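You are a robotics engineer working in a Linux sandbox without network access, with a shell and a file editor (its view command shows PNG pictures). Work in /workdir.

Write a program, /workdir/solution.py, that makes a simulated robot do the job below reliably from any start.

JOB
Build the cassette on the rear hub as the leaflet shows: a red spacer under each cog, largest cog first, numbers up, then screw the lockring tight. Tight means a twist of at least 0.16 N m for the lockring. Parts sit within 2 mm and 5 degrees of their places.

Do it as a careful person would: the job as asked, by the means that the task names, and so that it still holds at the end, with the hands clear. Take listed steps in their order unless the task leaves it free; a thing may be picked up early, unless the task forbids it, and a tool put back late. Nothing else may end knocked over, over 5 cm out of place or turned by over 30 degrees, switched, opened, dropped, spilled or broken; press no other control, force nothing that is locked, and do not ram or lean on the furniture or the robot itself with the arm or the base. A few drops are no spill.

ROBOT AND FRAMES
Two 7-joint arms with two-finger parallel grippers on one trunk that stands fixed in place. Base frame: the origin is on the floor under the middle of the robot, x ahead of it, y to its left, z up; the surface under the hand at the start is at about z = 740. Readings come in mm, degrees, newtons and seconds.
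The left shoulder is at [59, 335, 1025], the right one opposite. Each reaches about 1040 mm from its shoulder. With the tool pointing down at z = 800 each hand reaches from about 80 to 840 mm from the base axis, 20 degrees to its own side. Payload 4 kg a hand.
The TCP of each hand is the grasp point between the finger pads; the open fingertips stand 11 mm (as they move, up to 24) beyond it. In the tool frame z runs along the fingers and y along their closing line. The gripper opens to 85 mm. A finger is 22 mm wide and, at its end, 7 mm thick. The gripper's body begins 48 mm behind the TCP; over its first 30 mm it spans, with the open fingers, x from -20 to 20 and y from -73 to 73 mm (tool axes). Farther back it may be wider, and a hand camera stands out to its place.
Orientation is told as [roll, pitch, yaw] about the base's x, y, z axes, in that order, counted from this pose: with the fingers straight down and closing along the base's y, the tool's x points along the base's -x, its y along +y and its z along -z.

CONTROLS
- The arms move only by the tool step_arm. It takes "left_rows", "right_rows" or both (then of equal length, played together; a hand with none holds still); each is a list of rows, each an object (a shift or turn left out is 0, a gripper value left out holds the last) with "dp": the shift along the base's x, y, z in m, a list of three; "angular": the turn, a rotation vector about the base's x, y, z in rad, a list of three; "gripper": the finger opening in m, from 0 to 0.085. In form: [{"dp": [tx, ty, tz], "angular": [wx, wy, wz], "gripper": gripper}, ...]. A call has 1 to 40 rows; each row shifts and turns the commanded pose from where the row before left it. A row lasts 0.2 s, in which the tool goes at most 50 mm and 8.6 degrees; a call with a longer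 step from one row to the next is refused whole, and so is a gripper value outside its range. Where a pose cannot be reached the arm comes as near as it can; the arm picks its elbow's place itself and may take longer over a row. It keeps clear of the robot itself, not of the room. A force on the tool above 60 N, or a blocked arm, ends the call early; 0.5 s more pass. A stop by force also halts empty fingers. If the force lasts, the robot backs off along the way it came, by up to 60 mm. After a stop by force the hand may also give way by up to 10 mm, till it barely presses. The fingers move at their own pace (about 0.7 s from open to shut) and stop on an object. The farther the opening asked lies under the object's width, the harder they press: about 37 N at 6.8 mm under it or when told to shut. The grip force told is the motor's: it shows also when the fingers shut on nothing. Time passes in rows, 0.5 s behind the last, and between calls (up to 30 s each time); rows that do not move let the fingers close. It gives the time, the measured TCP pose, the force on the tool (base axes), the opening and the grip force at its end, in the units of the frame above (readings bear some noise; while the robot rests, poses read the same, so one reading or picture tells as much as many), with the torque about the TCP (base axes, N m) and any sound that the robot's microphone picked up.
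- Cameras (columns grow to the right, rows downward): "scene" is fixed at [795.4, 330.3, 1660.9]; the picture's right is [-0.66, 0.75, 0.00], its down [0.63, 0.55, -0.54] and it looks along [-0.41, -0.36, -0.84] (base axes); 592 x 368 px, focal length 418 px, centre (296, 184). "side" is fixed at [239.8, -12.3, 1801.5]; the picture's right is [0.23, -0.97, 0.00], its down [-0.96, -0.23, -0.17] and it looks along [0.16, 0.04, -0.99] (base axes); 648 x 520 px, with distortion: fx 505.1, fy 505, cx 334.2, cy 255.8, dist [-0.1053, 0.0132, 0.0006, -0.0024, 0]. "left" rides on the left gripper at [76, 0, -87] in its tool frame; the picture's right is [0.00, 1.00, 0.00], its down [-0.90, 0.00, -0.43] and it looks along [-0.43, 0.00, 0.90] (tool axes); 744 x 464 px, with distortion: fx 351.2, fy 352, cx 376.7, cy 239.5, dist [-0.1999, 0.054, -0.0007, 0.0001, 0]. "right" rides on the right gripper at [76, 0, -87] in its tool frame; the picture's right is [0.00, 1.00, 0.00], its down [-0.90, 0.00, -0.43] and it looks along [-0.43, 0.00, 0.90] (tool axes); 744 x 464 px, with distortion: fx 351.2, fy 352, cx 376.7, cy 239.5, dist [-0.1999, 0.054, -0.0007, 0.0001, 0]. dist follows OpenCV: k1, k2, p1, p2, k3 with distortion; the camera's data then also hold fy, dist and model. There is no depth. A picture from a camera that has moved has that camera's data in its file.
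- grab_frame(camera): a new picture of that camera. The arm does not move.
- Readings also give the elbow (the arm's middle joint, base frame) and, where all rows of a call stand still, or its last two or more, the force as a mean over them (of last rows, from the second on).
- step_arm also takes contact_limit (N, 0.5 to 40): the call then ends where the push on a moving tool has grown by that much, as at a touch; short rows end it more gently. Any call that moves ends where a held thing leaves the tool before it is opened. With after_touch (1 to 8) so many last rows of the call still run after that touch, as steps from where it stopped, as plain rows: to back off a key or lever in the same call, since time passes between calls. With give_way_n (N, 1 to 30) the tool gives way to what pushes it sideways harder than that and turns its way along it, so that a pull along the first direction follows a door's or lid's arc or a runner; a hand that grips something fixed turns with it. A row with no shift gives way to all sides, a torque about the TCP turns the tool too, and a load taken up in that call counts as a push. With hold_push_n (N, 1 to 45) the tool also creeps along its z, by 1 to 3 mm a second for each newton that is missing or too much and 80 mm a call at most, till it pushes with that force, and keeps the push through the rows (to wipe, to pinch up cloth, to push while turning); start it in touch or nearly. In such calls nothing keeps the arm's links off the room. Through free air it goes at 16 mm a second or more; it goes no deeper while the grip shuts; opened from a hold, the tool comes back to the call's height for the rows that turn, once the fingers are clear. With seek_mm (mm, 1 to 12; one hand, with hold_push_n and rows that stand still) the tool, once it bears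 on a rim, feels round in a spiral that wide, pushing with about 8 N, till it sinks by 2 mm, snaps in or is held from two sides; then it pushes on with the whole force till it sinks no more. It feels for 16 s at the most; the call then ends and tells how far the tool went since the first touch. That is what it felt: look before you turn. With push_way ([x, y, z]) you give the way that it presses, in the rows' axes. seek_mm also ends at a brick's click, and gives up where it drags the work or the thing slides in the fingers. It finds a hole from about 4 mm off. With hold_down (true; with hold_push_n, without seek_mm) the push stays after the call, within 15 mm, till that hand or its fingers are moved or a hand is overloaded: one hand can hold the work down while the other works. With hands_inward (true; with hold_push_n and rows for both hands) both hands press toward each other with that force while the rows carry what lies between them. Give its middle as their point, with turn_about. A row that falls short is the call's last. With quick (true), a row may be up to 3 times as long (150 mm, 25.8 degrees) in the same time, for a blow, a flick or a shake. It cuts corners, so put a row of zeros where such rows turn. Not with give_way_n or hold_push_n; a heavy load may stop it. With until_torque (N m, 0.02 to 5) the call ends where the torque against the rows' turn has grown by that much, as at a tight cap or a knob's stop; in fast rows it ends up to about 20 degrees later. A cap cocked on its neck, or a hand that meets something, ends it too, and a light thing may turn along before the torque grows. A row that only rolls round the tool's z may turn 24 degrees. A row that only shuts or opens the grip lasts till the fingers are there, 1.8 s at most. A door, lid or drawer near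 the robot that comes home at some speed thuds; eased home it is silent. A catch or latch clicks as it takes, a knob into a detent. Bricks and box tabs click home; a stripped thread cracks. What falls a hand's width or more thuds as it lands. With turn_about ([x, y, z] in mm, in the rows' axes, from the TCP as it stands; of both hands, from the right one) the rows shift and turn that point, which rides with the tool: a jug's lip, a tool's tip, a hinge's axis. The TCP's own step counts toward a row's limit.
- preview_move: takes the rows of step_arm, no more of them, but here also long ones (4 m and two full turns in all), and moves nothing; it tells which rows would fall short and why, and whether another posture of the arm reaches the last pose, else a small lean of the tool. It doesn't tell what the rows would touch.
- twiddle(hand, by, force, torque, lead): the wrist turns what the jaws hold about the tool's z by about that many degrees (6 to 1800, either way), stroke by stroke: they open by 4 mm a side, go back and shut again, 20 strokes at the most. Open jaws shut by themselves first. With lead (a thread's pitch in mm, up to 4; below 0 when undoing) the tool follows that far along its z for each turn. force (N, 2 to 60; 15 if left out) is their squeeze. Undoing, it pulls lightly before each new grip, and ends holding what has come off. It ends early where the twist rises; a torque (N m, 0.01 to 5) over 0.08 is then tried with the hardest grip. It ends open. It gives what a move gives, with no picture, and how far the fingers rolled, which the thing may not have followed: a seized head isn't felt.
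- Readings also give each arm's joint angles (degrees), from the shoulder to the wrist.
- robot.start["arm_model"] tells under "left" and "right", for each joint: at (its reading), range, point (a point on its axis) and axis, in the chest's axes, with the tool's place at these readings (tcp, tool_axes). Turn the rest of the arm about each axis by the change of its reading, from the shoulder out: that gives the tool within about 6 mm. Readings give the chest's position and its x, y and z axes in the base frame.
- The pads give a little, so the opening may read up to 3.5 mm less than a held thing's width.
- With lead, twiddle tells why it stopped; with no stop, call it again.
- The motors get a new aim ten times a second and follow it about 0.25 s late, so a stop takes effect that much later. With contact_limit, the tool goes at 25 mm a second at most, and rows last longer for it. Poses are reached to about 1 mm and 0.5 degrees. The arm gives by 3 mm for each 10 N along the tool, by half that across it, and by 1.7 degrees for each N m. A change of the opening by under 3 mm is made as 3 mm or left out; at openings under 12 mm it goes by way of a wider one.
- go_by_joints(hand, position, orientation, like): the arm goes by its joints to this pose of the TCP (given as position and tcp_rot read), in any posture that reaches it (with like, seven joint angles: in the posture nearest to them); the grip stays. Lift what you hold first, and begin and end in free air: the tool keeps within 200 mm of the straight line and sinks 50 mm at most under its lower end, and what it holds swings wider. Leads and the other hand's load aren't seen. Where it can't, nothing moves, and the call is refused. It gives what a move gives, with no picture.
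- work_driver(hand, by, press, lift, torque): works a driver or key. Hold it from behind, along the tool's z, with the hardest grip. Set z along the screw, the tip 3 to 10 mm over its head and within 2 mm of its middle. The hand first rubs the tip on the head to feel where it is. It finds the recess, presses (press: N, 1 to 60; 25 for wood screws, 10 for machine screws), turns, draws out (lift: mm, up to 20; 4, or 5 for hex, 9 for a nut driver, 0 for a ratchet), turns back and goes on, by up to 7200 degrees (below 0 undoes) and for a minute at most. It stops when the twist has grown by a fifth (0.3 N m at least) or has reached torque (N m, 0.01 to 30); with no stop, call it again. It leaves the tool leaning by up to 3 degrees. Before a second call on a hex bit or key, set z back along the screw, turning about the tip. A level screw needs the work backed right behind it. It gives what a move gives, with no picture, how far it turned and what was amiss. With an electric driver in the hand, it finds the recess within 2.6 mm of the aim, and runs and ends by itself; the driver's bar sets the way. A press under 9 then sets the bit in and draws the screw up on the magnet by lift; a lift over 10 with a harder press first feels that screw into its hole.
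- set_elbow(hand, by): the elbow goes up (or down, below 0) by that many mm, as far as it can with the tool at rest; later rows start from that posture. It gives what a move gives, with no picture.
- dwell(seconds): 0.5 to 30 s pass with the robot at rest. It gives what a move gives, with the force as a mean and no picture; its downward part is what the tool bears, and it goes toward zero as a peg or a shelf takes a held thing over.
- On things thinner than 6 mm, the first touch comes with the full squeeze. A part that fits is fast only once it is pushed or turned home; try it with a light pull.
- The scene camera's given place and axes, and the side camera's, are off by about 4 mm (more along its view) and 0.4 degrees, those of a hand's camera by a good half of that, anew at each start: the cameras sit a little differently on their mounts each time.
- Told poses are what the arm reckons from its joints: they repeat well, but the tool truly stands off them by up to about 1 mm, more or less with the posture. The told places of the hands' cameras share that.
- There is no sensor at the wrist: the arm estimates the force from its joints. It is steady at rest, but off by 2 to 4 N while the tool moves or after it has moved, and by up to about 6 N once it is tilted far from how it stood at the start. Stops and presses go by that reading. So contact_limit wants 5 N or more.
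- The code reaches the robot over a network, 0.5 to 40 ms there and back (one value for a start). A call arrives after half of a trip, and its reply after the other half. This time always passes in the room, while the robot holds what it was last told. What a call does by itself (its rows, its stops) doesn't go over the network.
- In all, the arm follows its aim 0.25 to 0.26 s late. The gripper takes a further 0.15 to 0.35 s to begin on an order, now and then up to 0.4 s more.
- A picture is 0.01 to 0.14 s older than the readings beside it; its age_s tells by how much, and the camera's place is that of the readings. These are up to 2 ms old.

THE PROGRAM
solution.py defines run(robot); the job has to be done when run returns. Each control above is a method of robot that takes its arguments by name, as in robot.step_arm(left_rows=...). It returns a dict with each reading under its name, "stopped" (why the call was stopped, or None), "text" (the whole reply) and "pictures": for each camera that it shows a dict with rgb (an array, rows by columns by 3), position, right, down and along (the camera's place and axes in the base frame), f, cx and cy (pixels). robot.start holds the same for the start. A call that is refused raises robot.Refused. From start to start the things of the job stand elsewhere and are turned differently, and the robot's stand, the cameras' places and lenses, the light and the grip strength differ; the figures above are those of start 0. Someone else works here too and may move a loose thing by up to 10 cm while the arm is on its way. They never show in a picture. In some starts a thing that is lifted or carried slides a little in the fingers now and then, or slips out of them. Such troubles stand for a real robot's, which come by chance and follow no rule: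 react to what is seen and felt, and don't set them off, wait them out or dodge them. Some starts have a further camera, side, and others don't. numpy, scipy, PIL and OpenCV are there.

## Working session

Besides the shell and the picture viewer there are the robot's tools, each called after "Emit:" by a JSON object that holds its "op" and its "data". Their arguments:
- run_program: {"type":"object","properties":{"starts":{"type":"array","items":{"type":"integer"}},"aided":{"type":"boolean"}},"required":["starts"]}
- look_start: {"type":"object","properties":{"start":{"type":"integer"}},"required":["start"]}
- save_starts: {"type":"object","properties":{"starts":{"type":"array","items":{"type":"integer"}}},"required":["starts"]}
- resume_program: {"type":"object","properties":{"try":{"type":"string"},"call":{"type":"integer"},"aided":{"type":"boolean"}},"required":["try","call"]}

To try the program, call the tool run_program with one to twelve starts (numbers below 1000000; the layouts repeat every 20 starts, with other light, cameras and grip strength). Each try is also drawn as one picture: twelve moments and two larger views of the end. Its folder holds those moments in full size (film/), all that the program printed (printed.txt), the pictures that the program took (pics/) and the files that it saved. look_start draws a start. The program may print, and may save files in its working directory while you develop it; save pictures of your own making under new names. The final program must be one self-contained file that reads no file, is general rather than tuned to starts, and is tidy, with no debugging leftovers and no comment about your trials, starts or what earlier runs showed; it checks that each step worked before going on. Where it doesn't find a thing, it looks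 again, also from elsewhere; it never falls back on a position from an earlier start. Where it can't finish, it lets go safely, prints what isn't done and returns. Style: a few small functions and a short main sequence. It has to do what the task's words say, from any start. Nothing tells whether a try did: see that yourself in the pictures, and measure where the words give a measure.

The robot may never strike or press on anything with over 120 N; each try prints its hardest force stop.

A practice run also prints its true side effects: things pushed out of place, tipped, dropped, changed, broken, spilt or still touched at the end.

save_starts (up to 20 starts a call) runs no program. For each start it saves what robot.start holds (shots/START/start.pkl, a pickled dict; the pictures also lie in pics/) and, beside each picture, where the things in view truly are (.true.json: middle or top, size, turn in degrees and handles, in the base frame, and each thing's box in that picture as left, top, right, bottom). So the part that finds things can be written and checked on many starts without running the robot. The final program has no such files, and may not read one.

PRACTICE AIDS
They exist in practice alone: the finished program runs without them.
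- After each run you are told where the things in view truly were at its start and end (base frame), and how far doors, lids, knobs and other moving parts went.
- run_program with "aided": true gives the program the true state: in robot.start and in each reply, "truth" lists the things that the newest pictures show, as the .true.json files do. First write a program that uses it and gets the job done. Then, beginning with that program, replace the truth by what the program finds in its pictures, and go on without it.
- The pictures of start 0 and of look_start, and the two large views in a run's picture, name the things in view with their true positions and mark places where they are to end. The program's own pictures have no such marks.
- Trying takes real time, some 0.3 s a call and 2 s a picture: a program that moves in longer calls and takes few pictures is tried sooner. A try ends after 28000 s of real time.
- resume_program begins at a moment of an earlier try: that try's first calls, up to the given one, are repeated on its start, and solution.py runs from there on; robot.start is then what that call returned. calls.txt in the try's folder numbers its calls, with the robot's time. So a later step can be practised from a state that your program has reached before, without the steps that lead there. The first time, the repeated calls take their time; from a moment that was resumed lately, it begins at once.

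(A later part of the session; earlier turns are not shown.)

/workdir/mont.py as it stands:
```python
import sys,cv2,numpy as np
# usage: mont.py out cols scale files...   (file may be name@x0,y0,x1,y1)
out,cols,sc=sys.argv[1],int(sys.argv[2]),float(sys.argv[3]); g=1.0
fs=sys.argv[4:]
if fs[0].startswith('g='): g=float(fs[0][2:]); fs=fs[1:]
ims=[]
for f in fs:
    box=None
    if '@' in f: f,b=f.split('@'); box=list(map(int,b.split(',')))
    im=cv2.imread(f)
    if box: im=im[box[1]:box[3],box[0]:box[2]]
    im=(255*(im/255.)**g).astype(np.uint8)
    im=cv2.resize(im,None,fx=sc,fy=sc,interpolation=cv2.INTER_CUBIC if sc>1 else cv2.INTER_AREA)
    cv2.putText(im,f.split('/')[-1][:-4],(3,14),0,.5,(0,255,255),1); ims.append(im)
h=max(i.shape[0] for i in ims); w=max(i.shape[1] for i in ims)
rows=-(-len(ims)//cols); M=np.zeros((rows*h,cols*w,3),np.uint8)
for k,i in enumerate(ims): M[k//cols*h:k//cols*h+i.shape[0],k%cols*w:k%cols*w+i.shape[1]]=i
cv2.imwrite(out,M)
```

View /workdir/v/a.png

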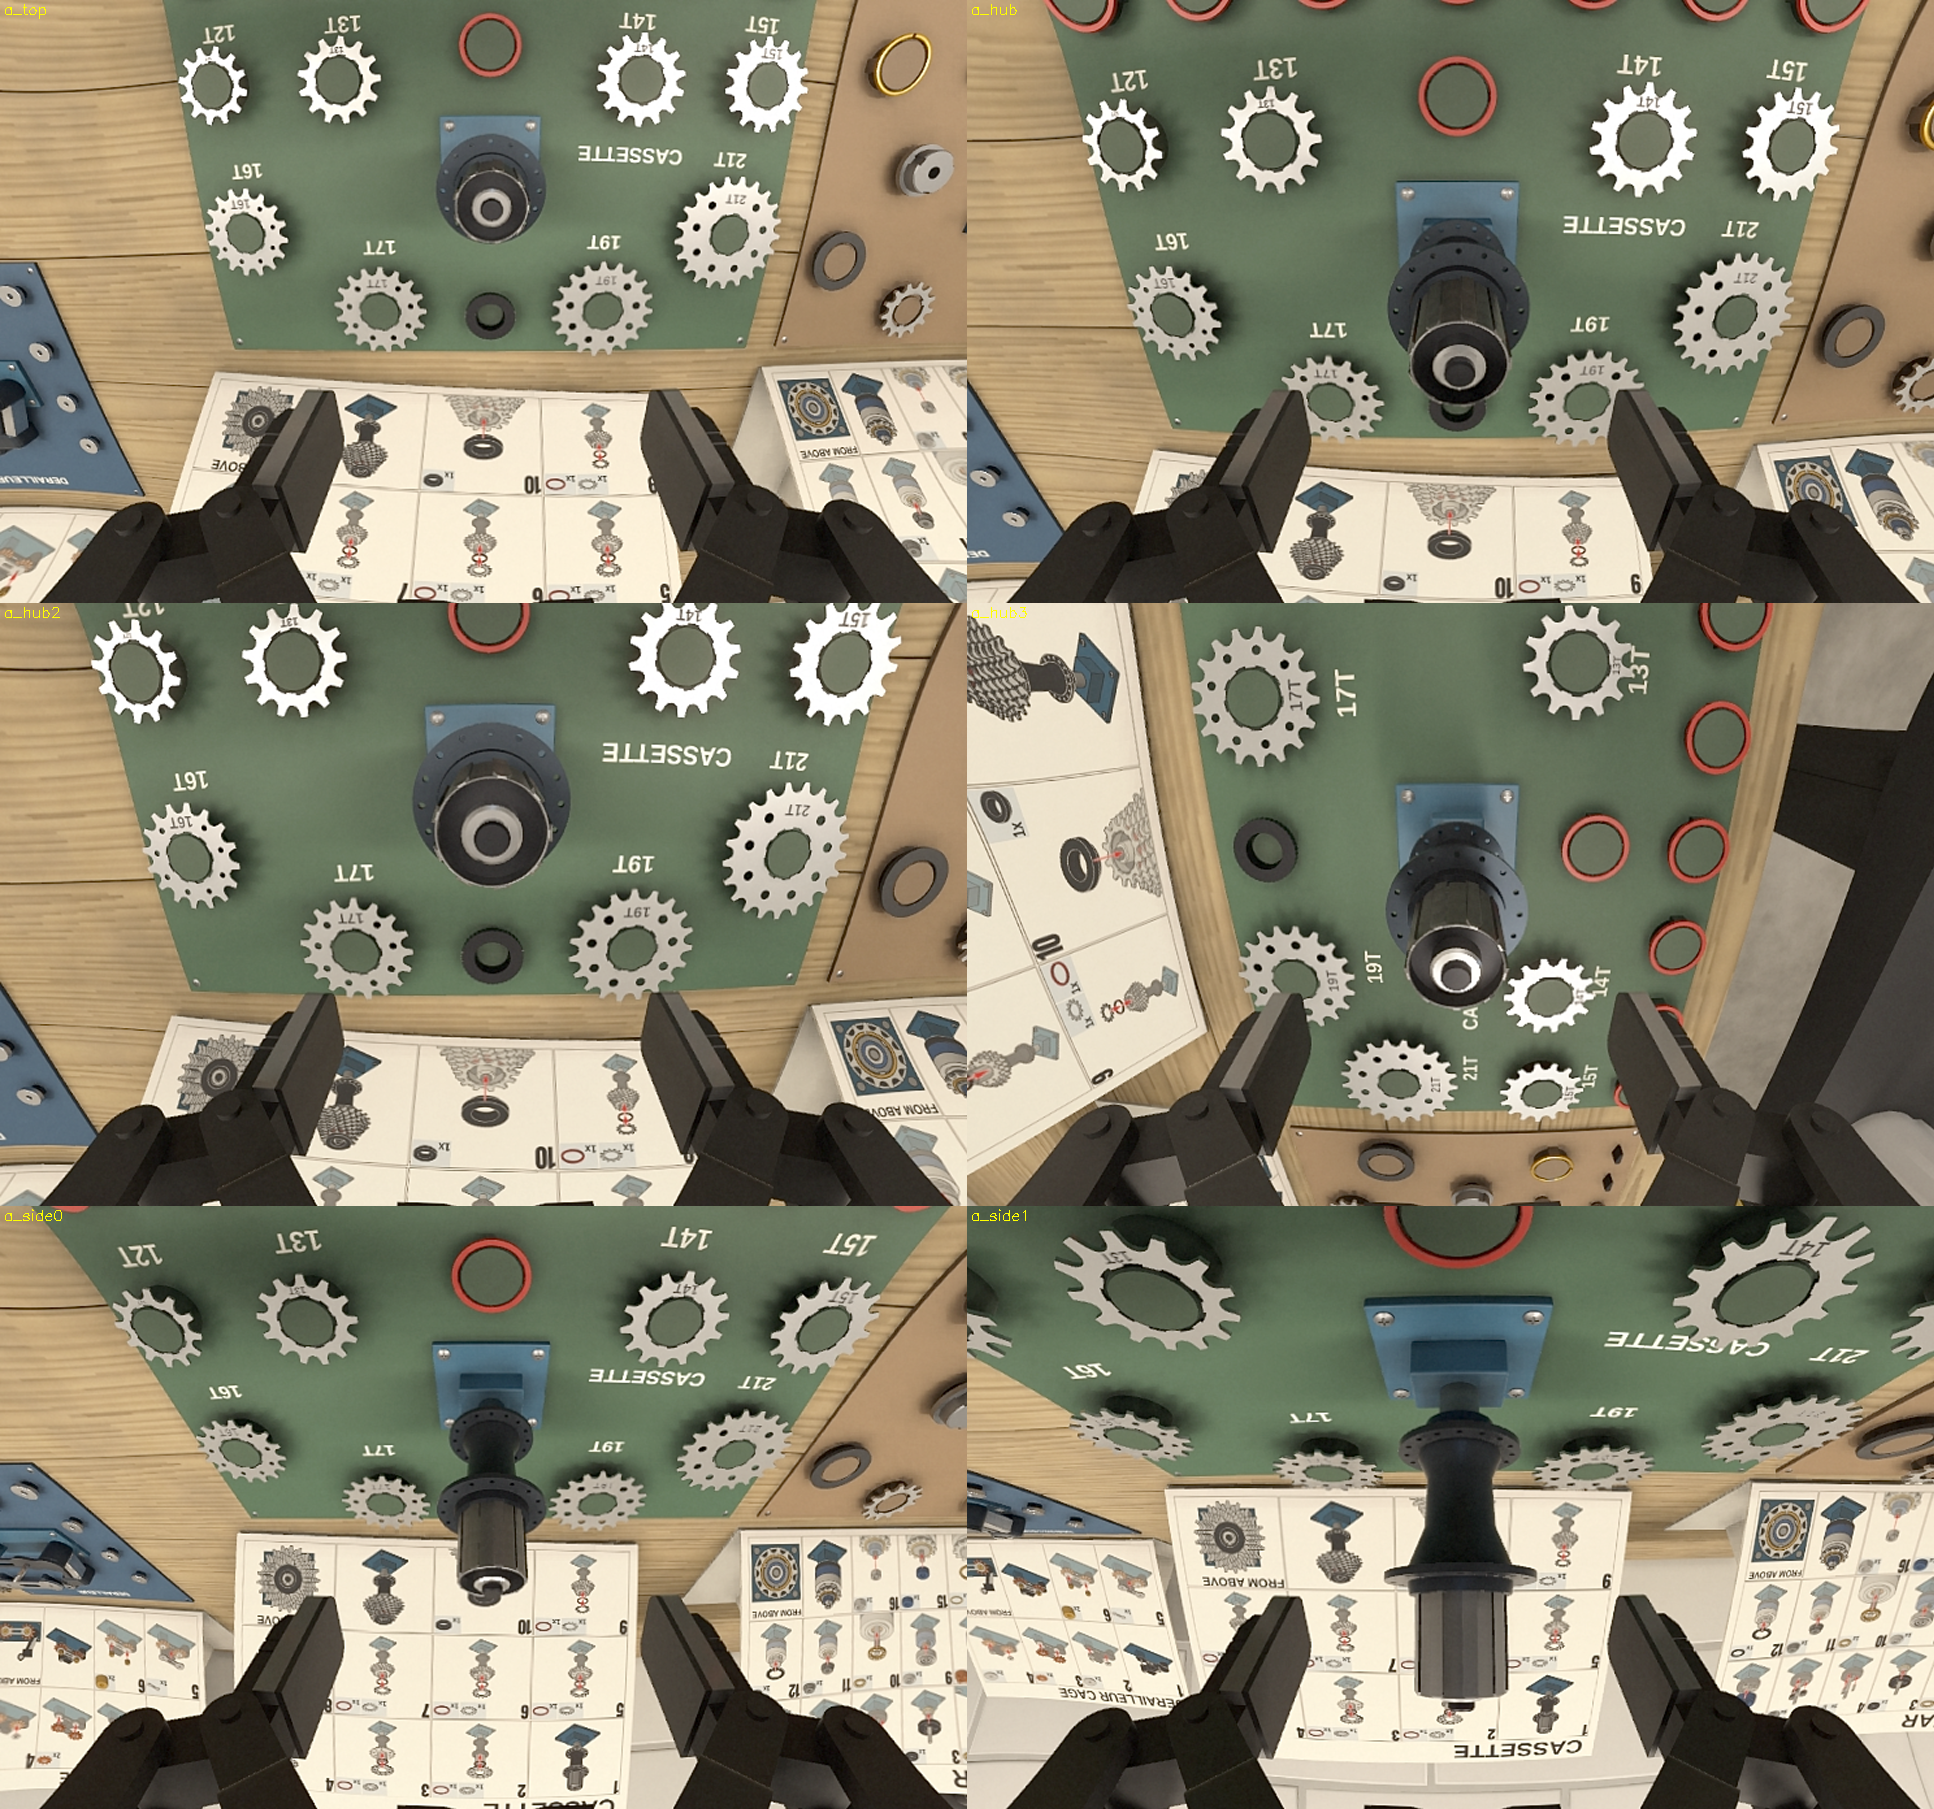

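View /workdir/v/b.png

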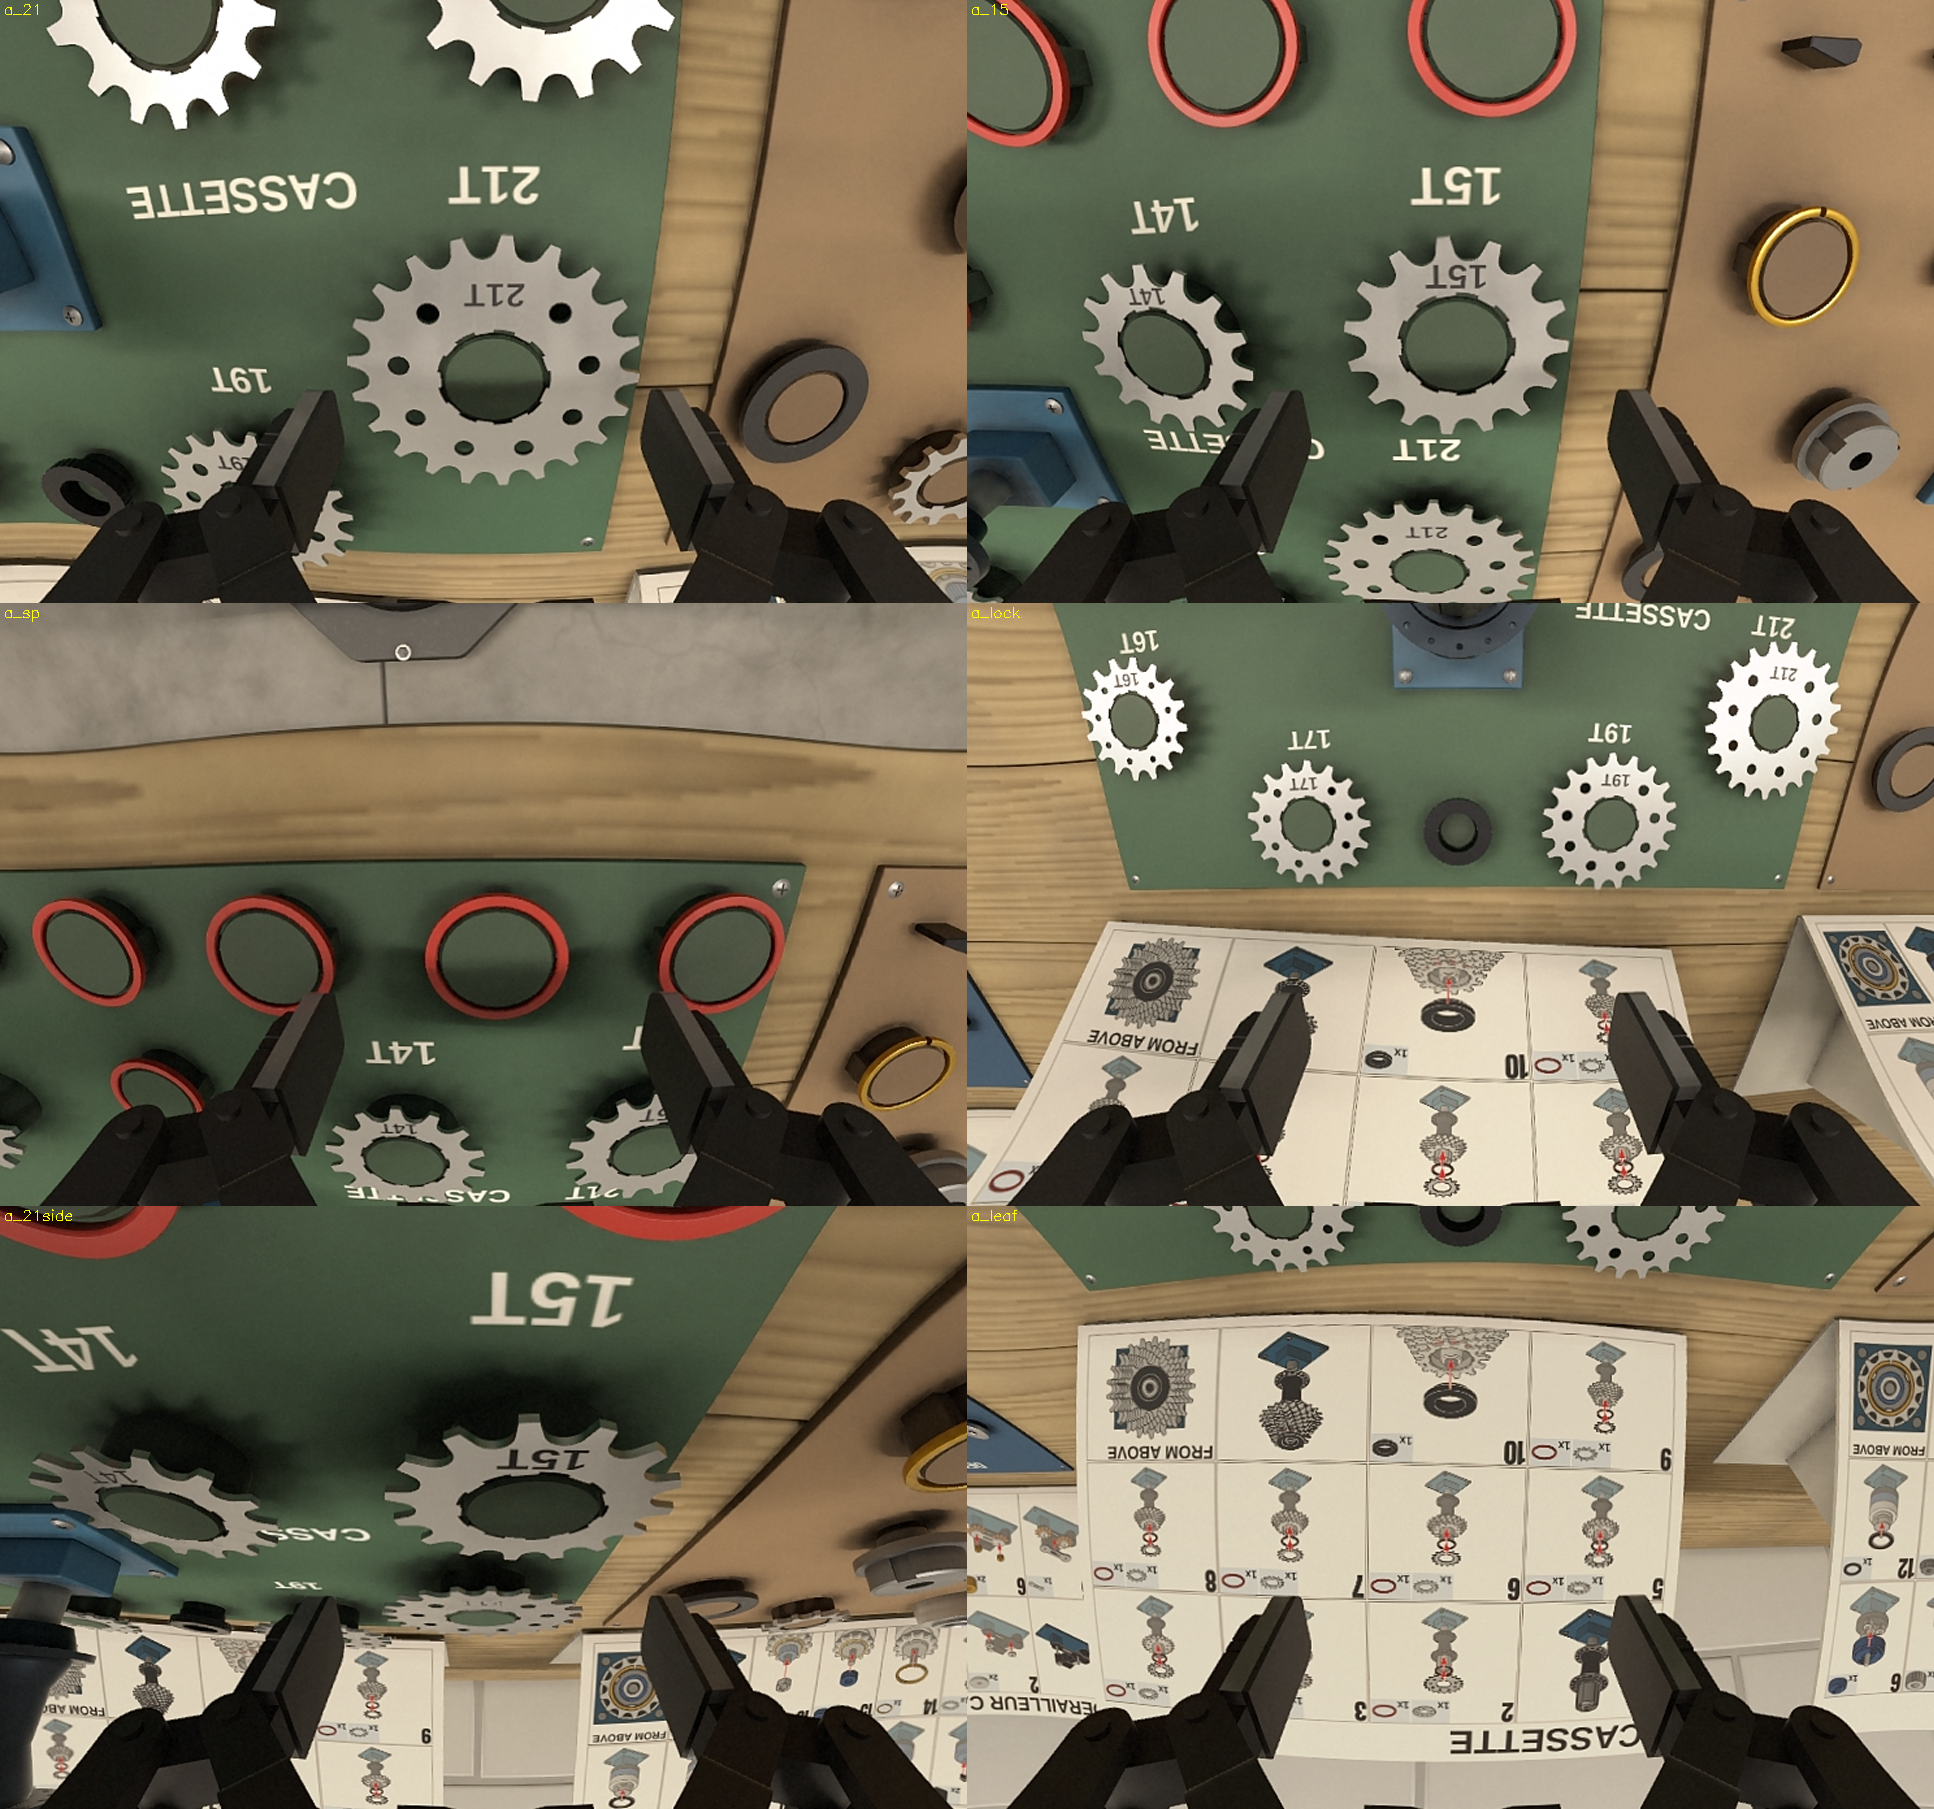

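```bash
cd /workdir; R=runs/002_start0; python3 mont.py v/a.png 3 4 g=0.55 $R/a_hub2.png@300,95,460,235 $R/a_hub.png@300,180,460,330 $R/a_hub3.png@300,175,460,325 $R/a_side1.png@305,260,465,410 $R/a_21.png@300,215,460,365 $R/a_15.png@300,190,460,340 $R/a_21.png@0,310,160,460 $R/a_lock.png@300,100,460,250 $R/a_side0.png@300,180,460,330 ; python3 - <<'EOF'
import cv2
a=cv2.imread('/workdir/runs/002_start0/a_leaf2.png')[::-1,::-1]; b=cv2.imread('/workdir/runs/002_start0/a_leaf3.png')[::-1,::-1]
import numpy as np
cv2.imwrite('/workdir/v/b.png',cv2.resize(np.vstack([a,b]),None,fx=2,fy=2,interpolation=cv2.INTER_CUBIC))
EOF
```

```text
(no output)
```

View /workdir/v/a.png

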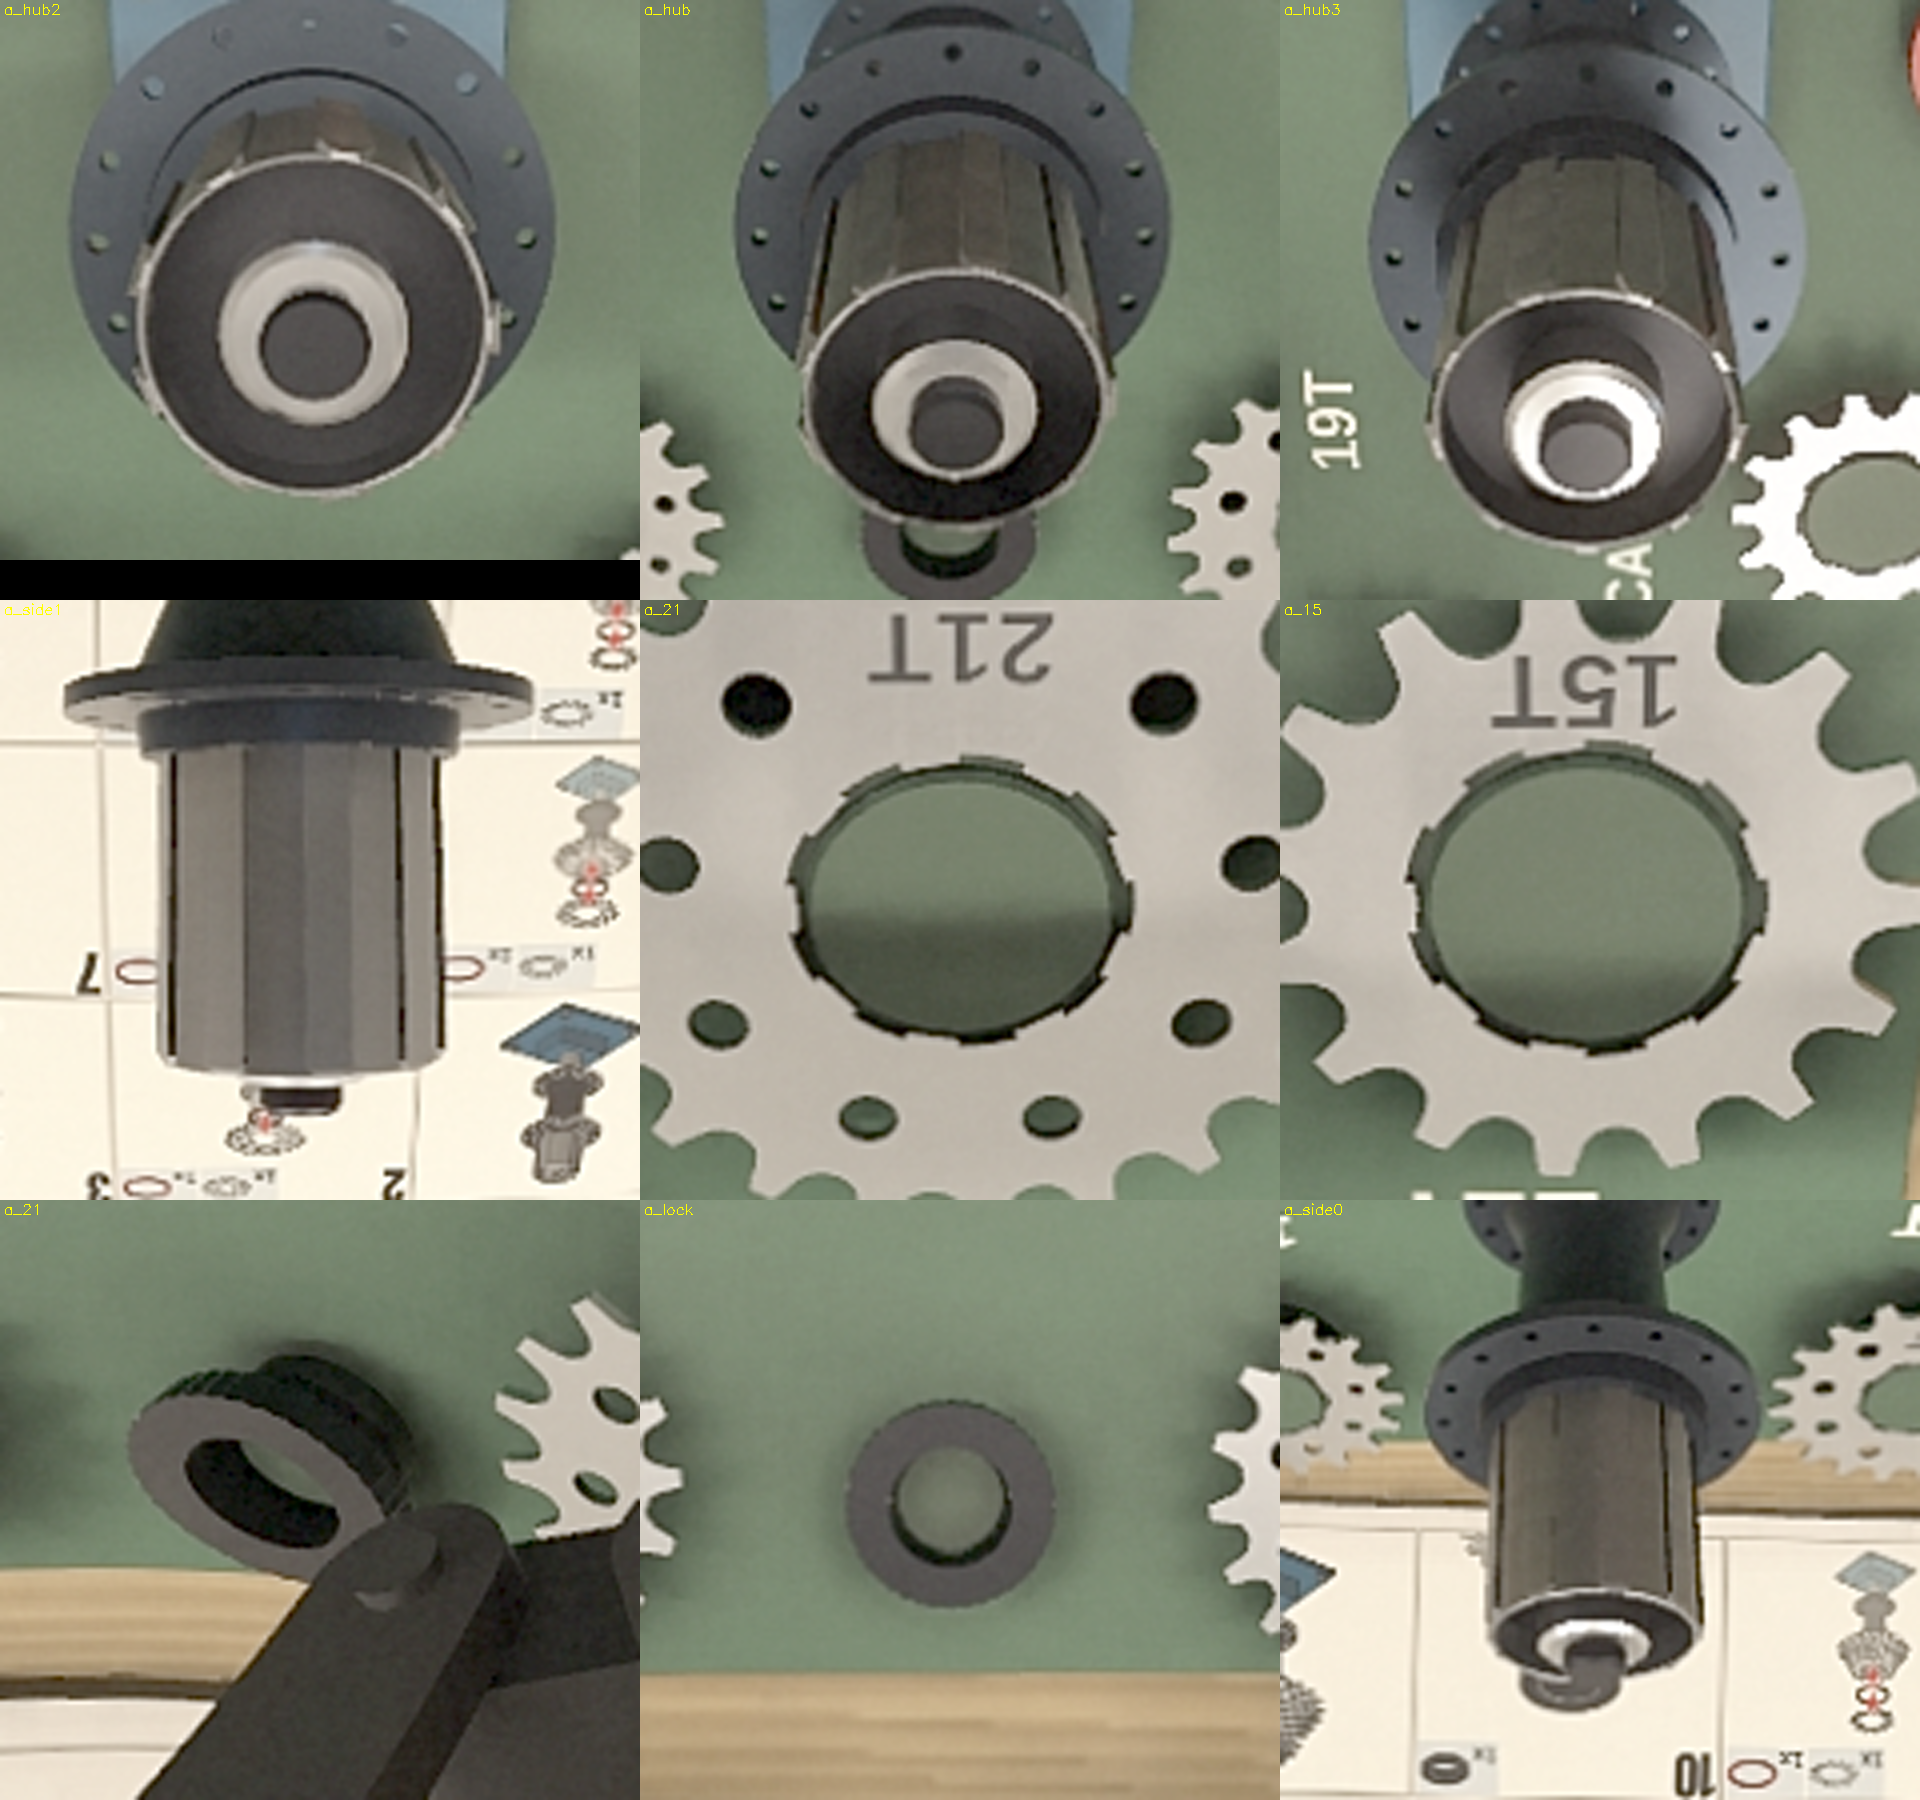

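View /workdir/v/b.png

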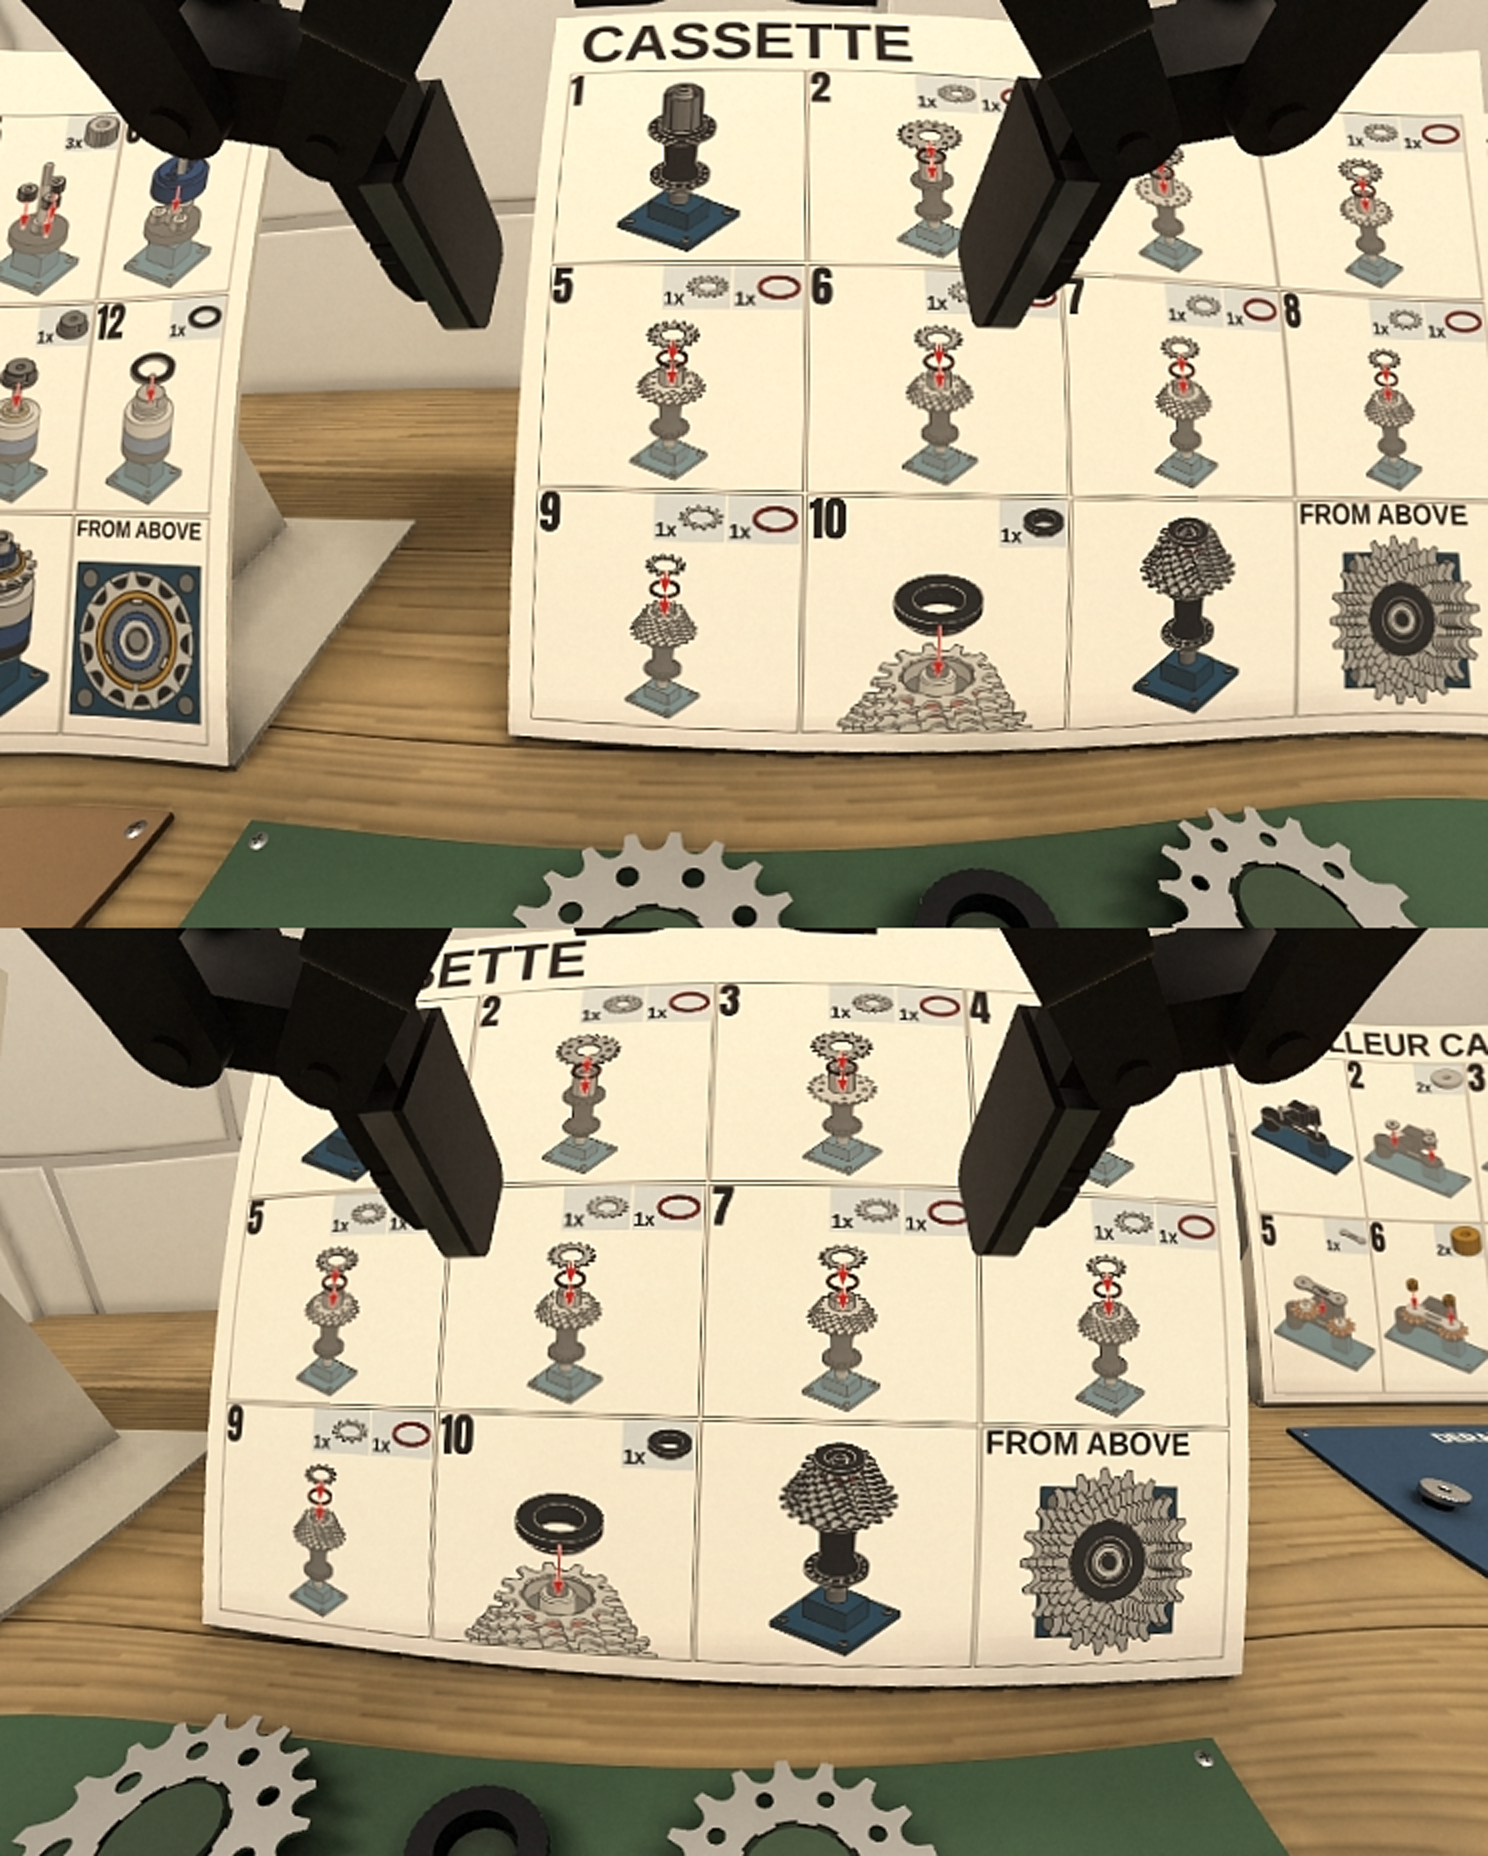

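```bash
cd /workdir; cat > geo.py <<'EOF'
import numpy as np, cv2, pickle
def load(f): return pickle.load(open(f,'rb'))
def project(p,X):
    X=np.asarray(X,float)-p['position']
    z=X@p['along']; x=X@p['right']/z; y=X@p['down']/z
    k1,k2,p1,p2,k3=p.get('dist',np.zeros(5)); r2=x*x+y*y; s=1+r2*(k1+r2*(k2+r2*k3))
    return np.stack([p['f']*(x*s+2*p1*x*y+p2*(r2+2*x*x))+p['cx'],p.get('fy',p['f'])*(y*s+p1*(r2+2*y*y)+2*p2*x*y)+p['cy']],-1)
def ray(p,uv):
    K=np.array([[p['f'],0,p['cx']],[0,p.get('fy',p['f']),p['cy']],[0,0,1]])
    uv=np.asarray(uv,float)
    x=cv2.undistortPointsIter(uv.reshape(-1,1,2),K,np.array(p.get('dist',np.zeros(5)),float),None,None,(3,50,1e-9))[:,0]
    d=x[:,:1]*p['right']+x[:,1:]*p['down']+p['along']
    return d.reshape(uv.shape[:-1]+(3,))
def onplane(p,uv,z):
    d=ray(p,uv); return p['position']+d*((z-p['position'][2])/d[...,2:])
def rect(p,c,z,half,res):
    g=np.arange(-half,half+1e-6,res); X,Y=np.meshgrid(g+c[0],g+c[1],indexing='ij')
    uv=project(p,np.stack([X,Y,np.full_like(X,z)],-1)).astype(np.float32)
    return cv2.remap(p['rgb'],uv[...,0],uv[...,1],cv2.INTER_CUBIC)
def tri(obs):
    A=np.zeros((3,3));b=np.zeros(3)
    for p,uv in obs:
        d=ray(p,uv); d/=np.linalg.norm(d); M=np.eye(3)-np.outer(d,d); A+=M;b+=M@p['position']
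    X=np.linalg.solve(A,b); return X,[np.round(project(p,X)-uv,2) for p,uv in obs]
def gam(im,g): return (255*(im/255.)**g).astype(np.uint8)
EOF
python3 - <<'EOF'
from geo import *
R='runs/002_start0/'
P={n:load(R+'a_'+n+'.pkl') for n in 'top hub hub2 hub3 side0 side1 21 15 sp lock 21side'.split()}
for n,p in P.items():
    Rm=p['R']; print(n,np.round(Rm.T@(p['position']-p['tcp']),2),np.round(Rm.T@p['along'],4),np.round(Rm.T@p['right'],4))
# axle top centre
print(tri([(P['hub2'],(300+315/4,95+346/4)),(P['hub'],(300+(957-640)/4,180+430/4)),(P['hub3'],(300+(1585-1280)/4,175+453/4))]))
# side view: plane x=hub x
p=P['side1']
def onx(uv,x):
    d=ray(p,uv); return p['position']+d*((x-p['position'][0])/d[0])
for nm,u,v in [('axle top l',262,1105),('axle top r',342,1105),('fh top l',158,1055),('fh top r',447,1055),('sh l',140,752),('sh r',460,752),('fl l',64,705),('fl r',535,705)]:
    print(nm,np.round(onx((305+u/4-.4,260+(v-600)/4-.4),525),1))
ims=[]
for n,z in (('hub2',888),('hub',888),('hub3',888)):
    ims.append(gam(rect(P[n],(525,0),z,25,0.08),.55))
ims2=[gam(rect(P['21'],(570,186),762,25,0.08),.8),gam(rect(P['15'],(458,198),762,25,0.08),.8),gam(rect(P['sp'],(374,138),757,25,0.08),.8)]
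M=np.vstack([np.hstack(ims),np.hstack(ims2)])
for i in range(2):
  for j in range(3):
    c=(j*626+313,i*626+313)
    for r in (16,17,18): 
        for a in range(0,360,10): cv2.circle(M,(int(c[0]+r/.08*np.cos(np.radians(a))),int(c[1]+r/.08*np.sin(np.radians(a)))),1,(0,255,255),-1)
cv2.imwrite('v/a.png',M[:,:,::-1])
EOF
```

```text
top [ 75.95   0.38 -86.37] [-0.4308 -0.0016  0.9024] [-8.0e-04  1.0e+00  1.4e-03]
hub [ 75.9    0.42 -86.6 ] [-0.431  -0.0024  0.9023] [-0.0016  1.      0.0019]
hub2 [ 76.16   0.24 -86.27] [-0.4306 -0.002   0.9024] [-4.e-04  1.e+00  2.e-03]
hub3 [ 75.45   0.66 -86.1 ] [-0.4289 -0.0017  0.9034] [-1.9e-03  1.0e+00  9.0e-04]
side0 [ 76.29   0.18 -86.4 ] [-0.431  -0.0019  0.9024] [-6.e-04  1.e+00  2.e-03]
side1 [ 7.637e+01  4.000e-02 -8.682e+01] [-4.313e-01 -1.000e-04  9.022e-01] [9.e-04 1.e+00 6.e-04]
21 [ 76.25   0.2  -86.27] [-0.4304 -0.0014  0.9027] [-0.0011  1.      0.001 ]
15 [ 76.     0.1  -86.27] [-4.302e-01 -8.000e-04  9.028e-01] [-2.e-04  1.e+00  7.e-04]
sp [ 76.1    0.18 -86.47] [-0.4292 -0.0021  0.9032] [-0.0017  1.      0.0015]
lock [ 7.615e+01  8.000e-02 -8.607e+01] [-4.305e-01 -9.000e-04  9.026e-01] [-2.e-04  1.e+00  1.e-03]
21side [ 7.600e+01  4.000e-02 -8.662e+01] [-4.302e-01 -2.000e-04  9.027e-01] [4.0000e-04 1.0001e+00 4.0000e-04]
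(array([5.24978919e+02, 8.74664909e-01, 8.96807722e+02]), [array([ 0.01, -4.26]), array([-0.89,  0.72]), array([-2.85,  1.05])])
axle top l [525.   -3.  894.5]
axle top r [525.    6.3 894.5]
fh top l [525.  -15.3 888.7]
fh top r [525.   18.8 888.8]
sh l [525.  -17.9 852.8]
sh r [525.   21.  852.9]
fl l [525.  -27.3 847.1]
fl r [525.   30.4 847.3]
```

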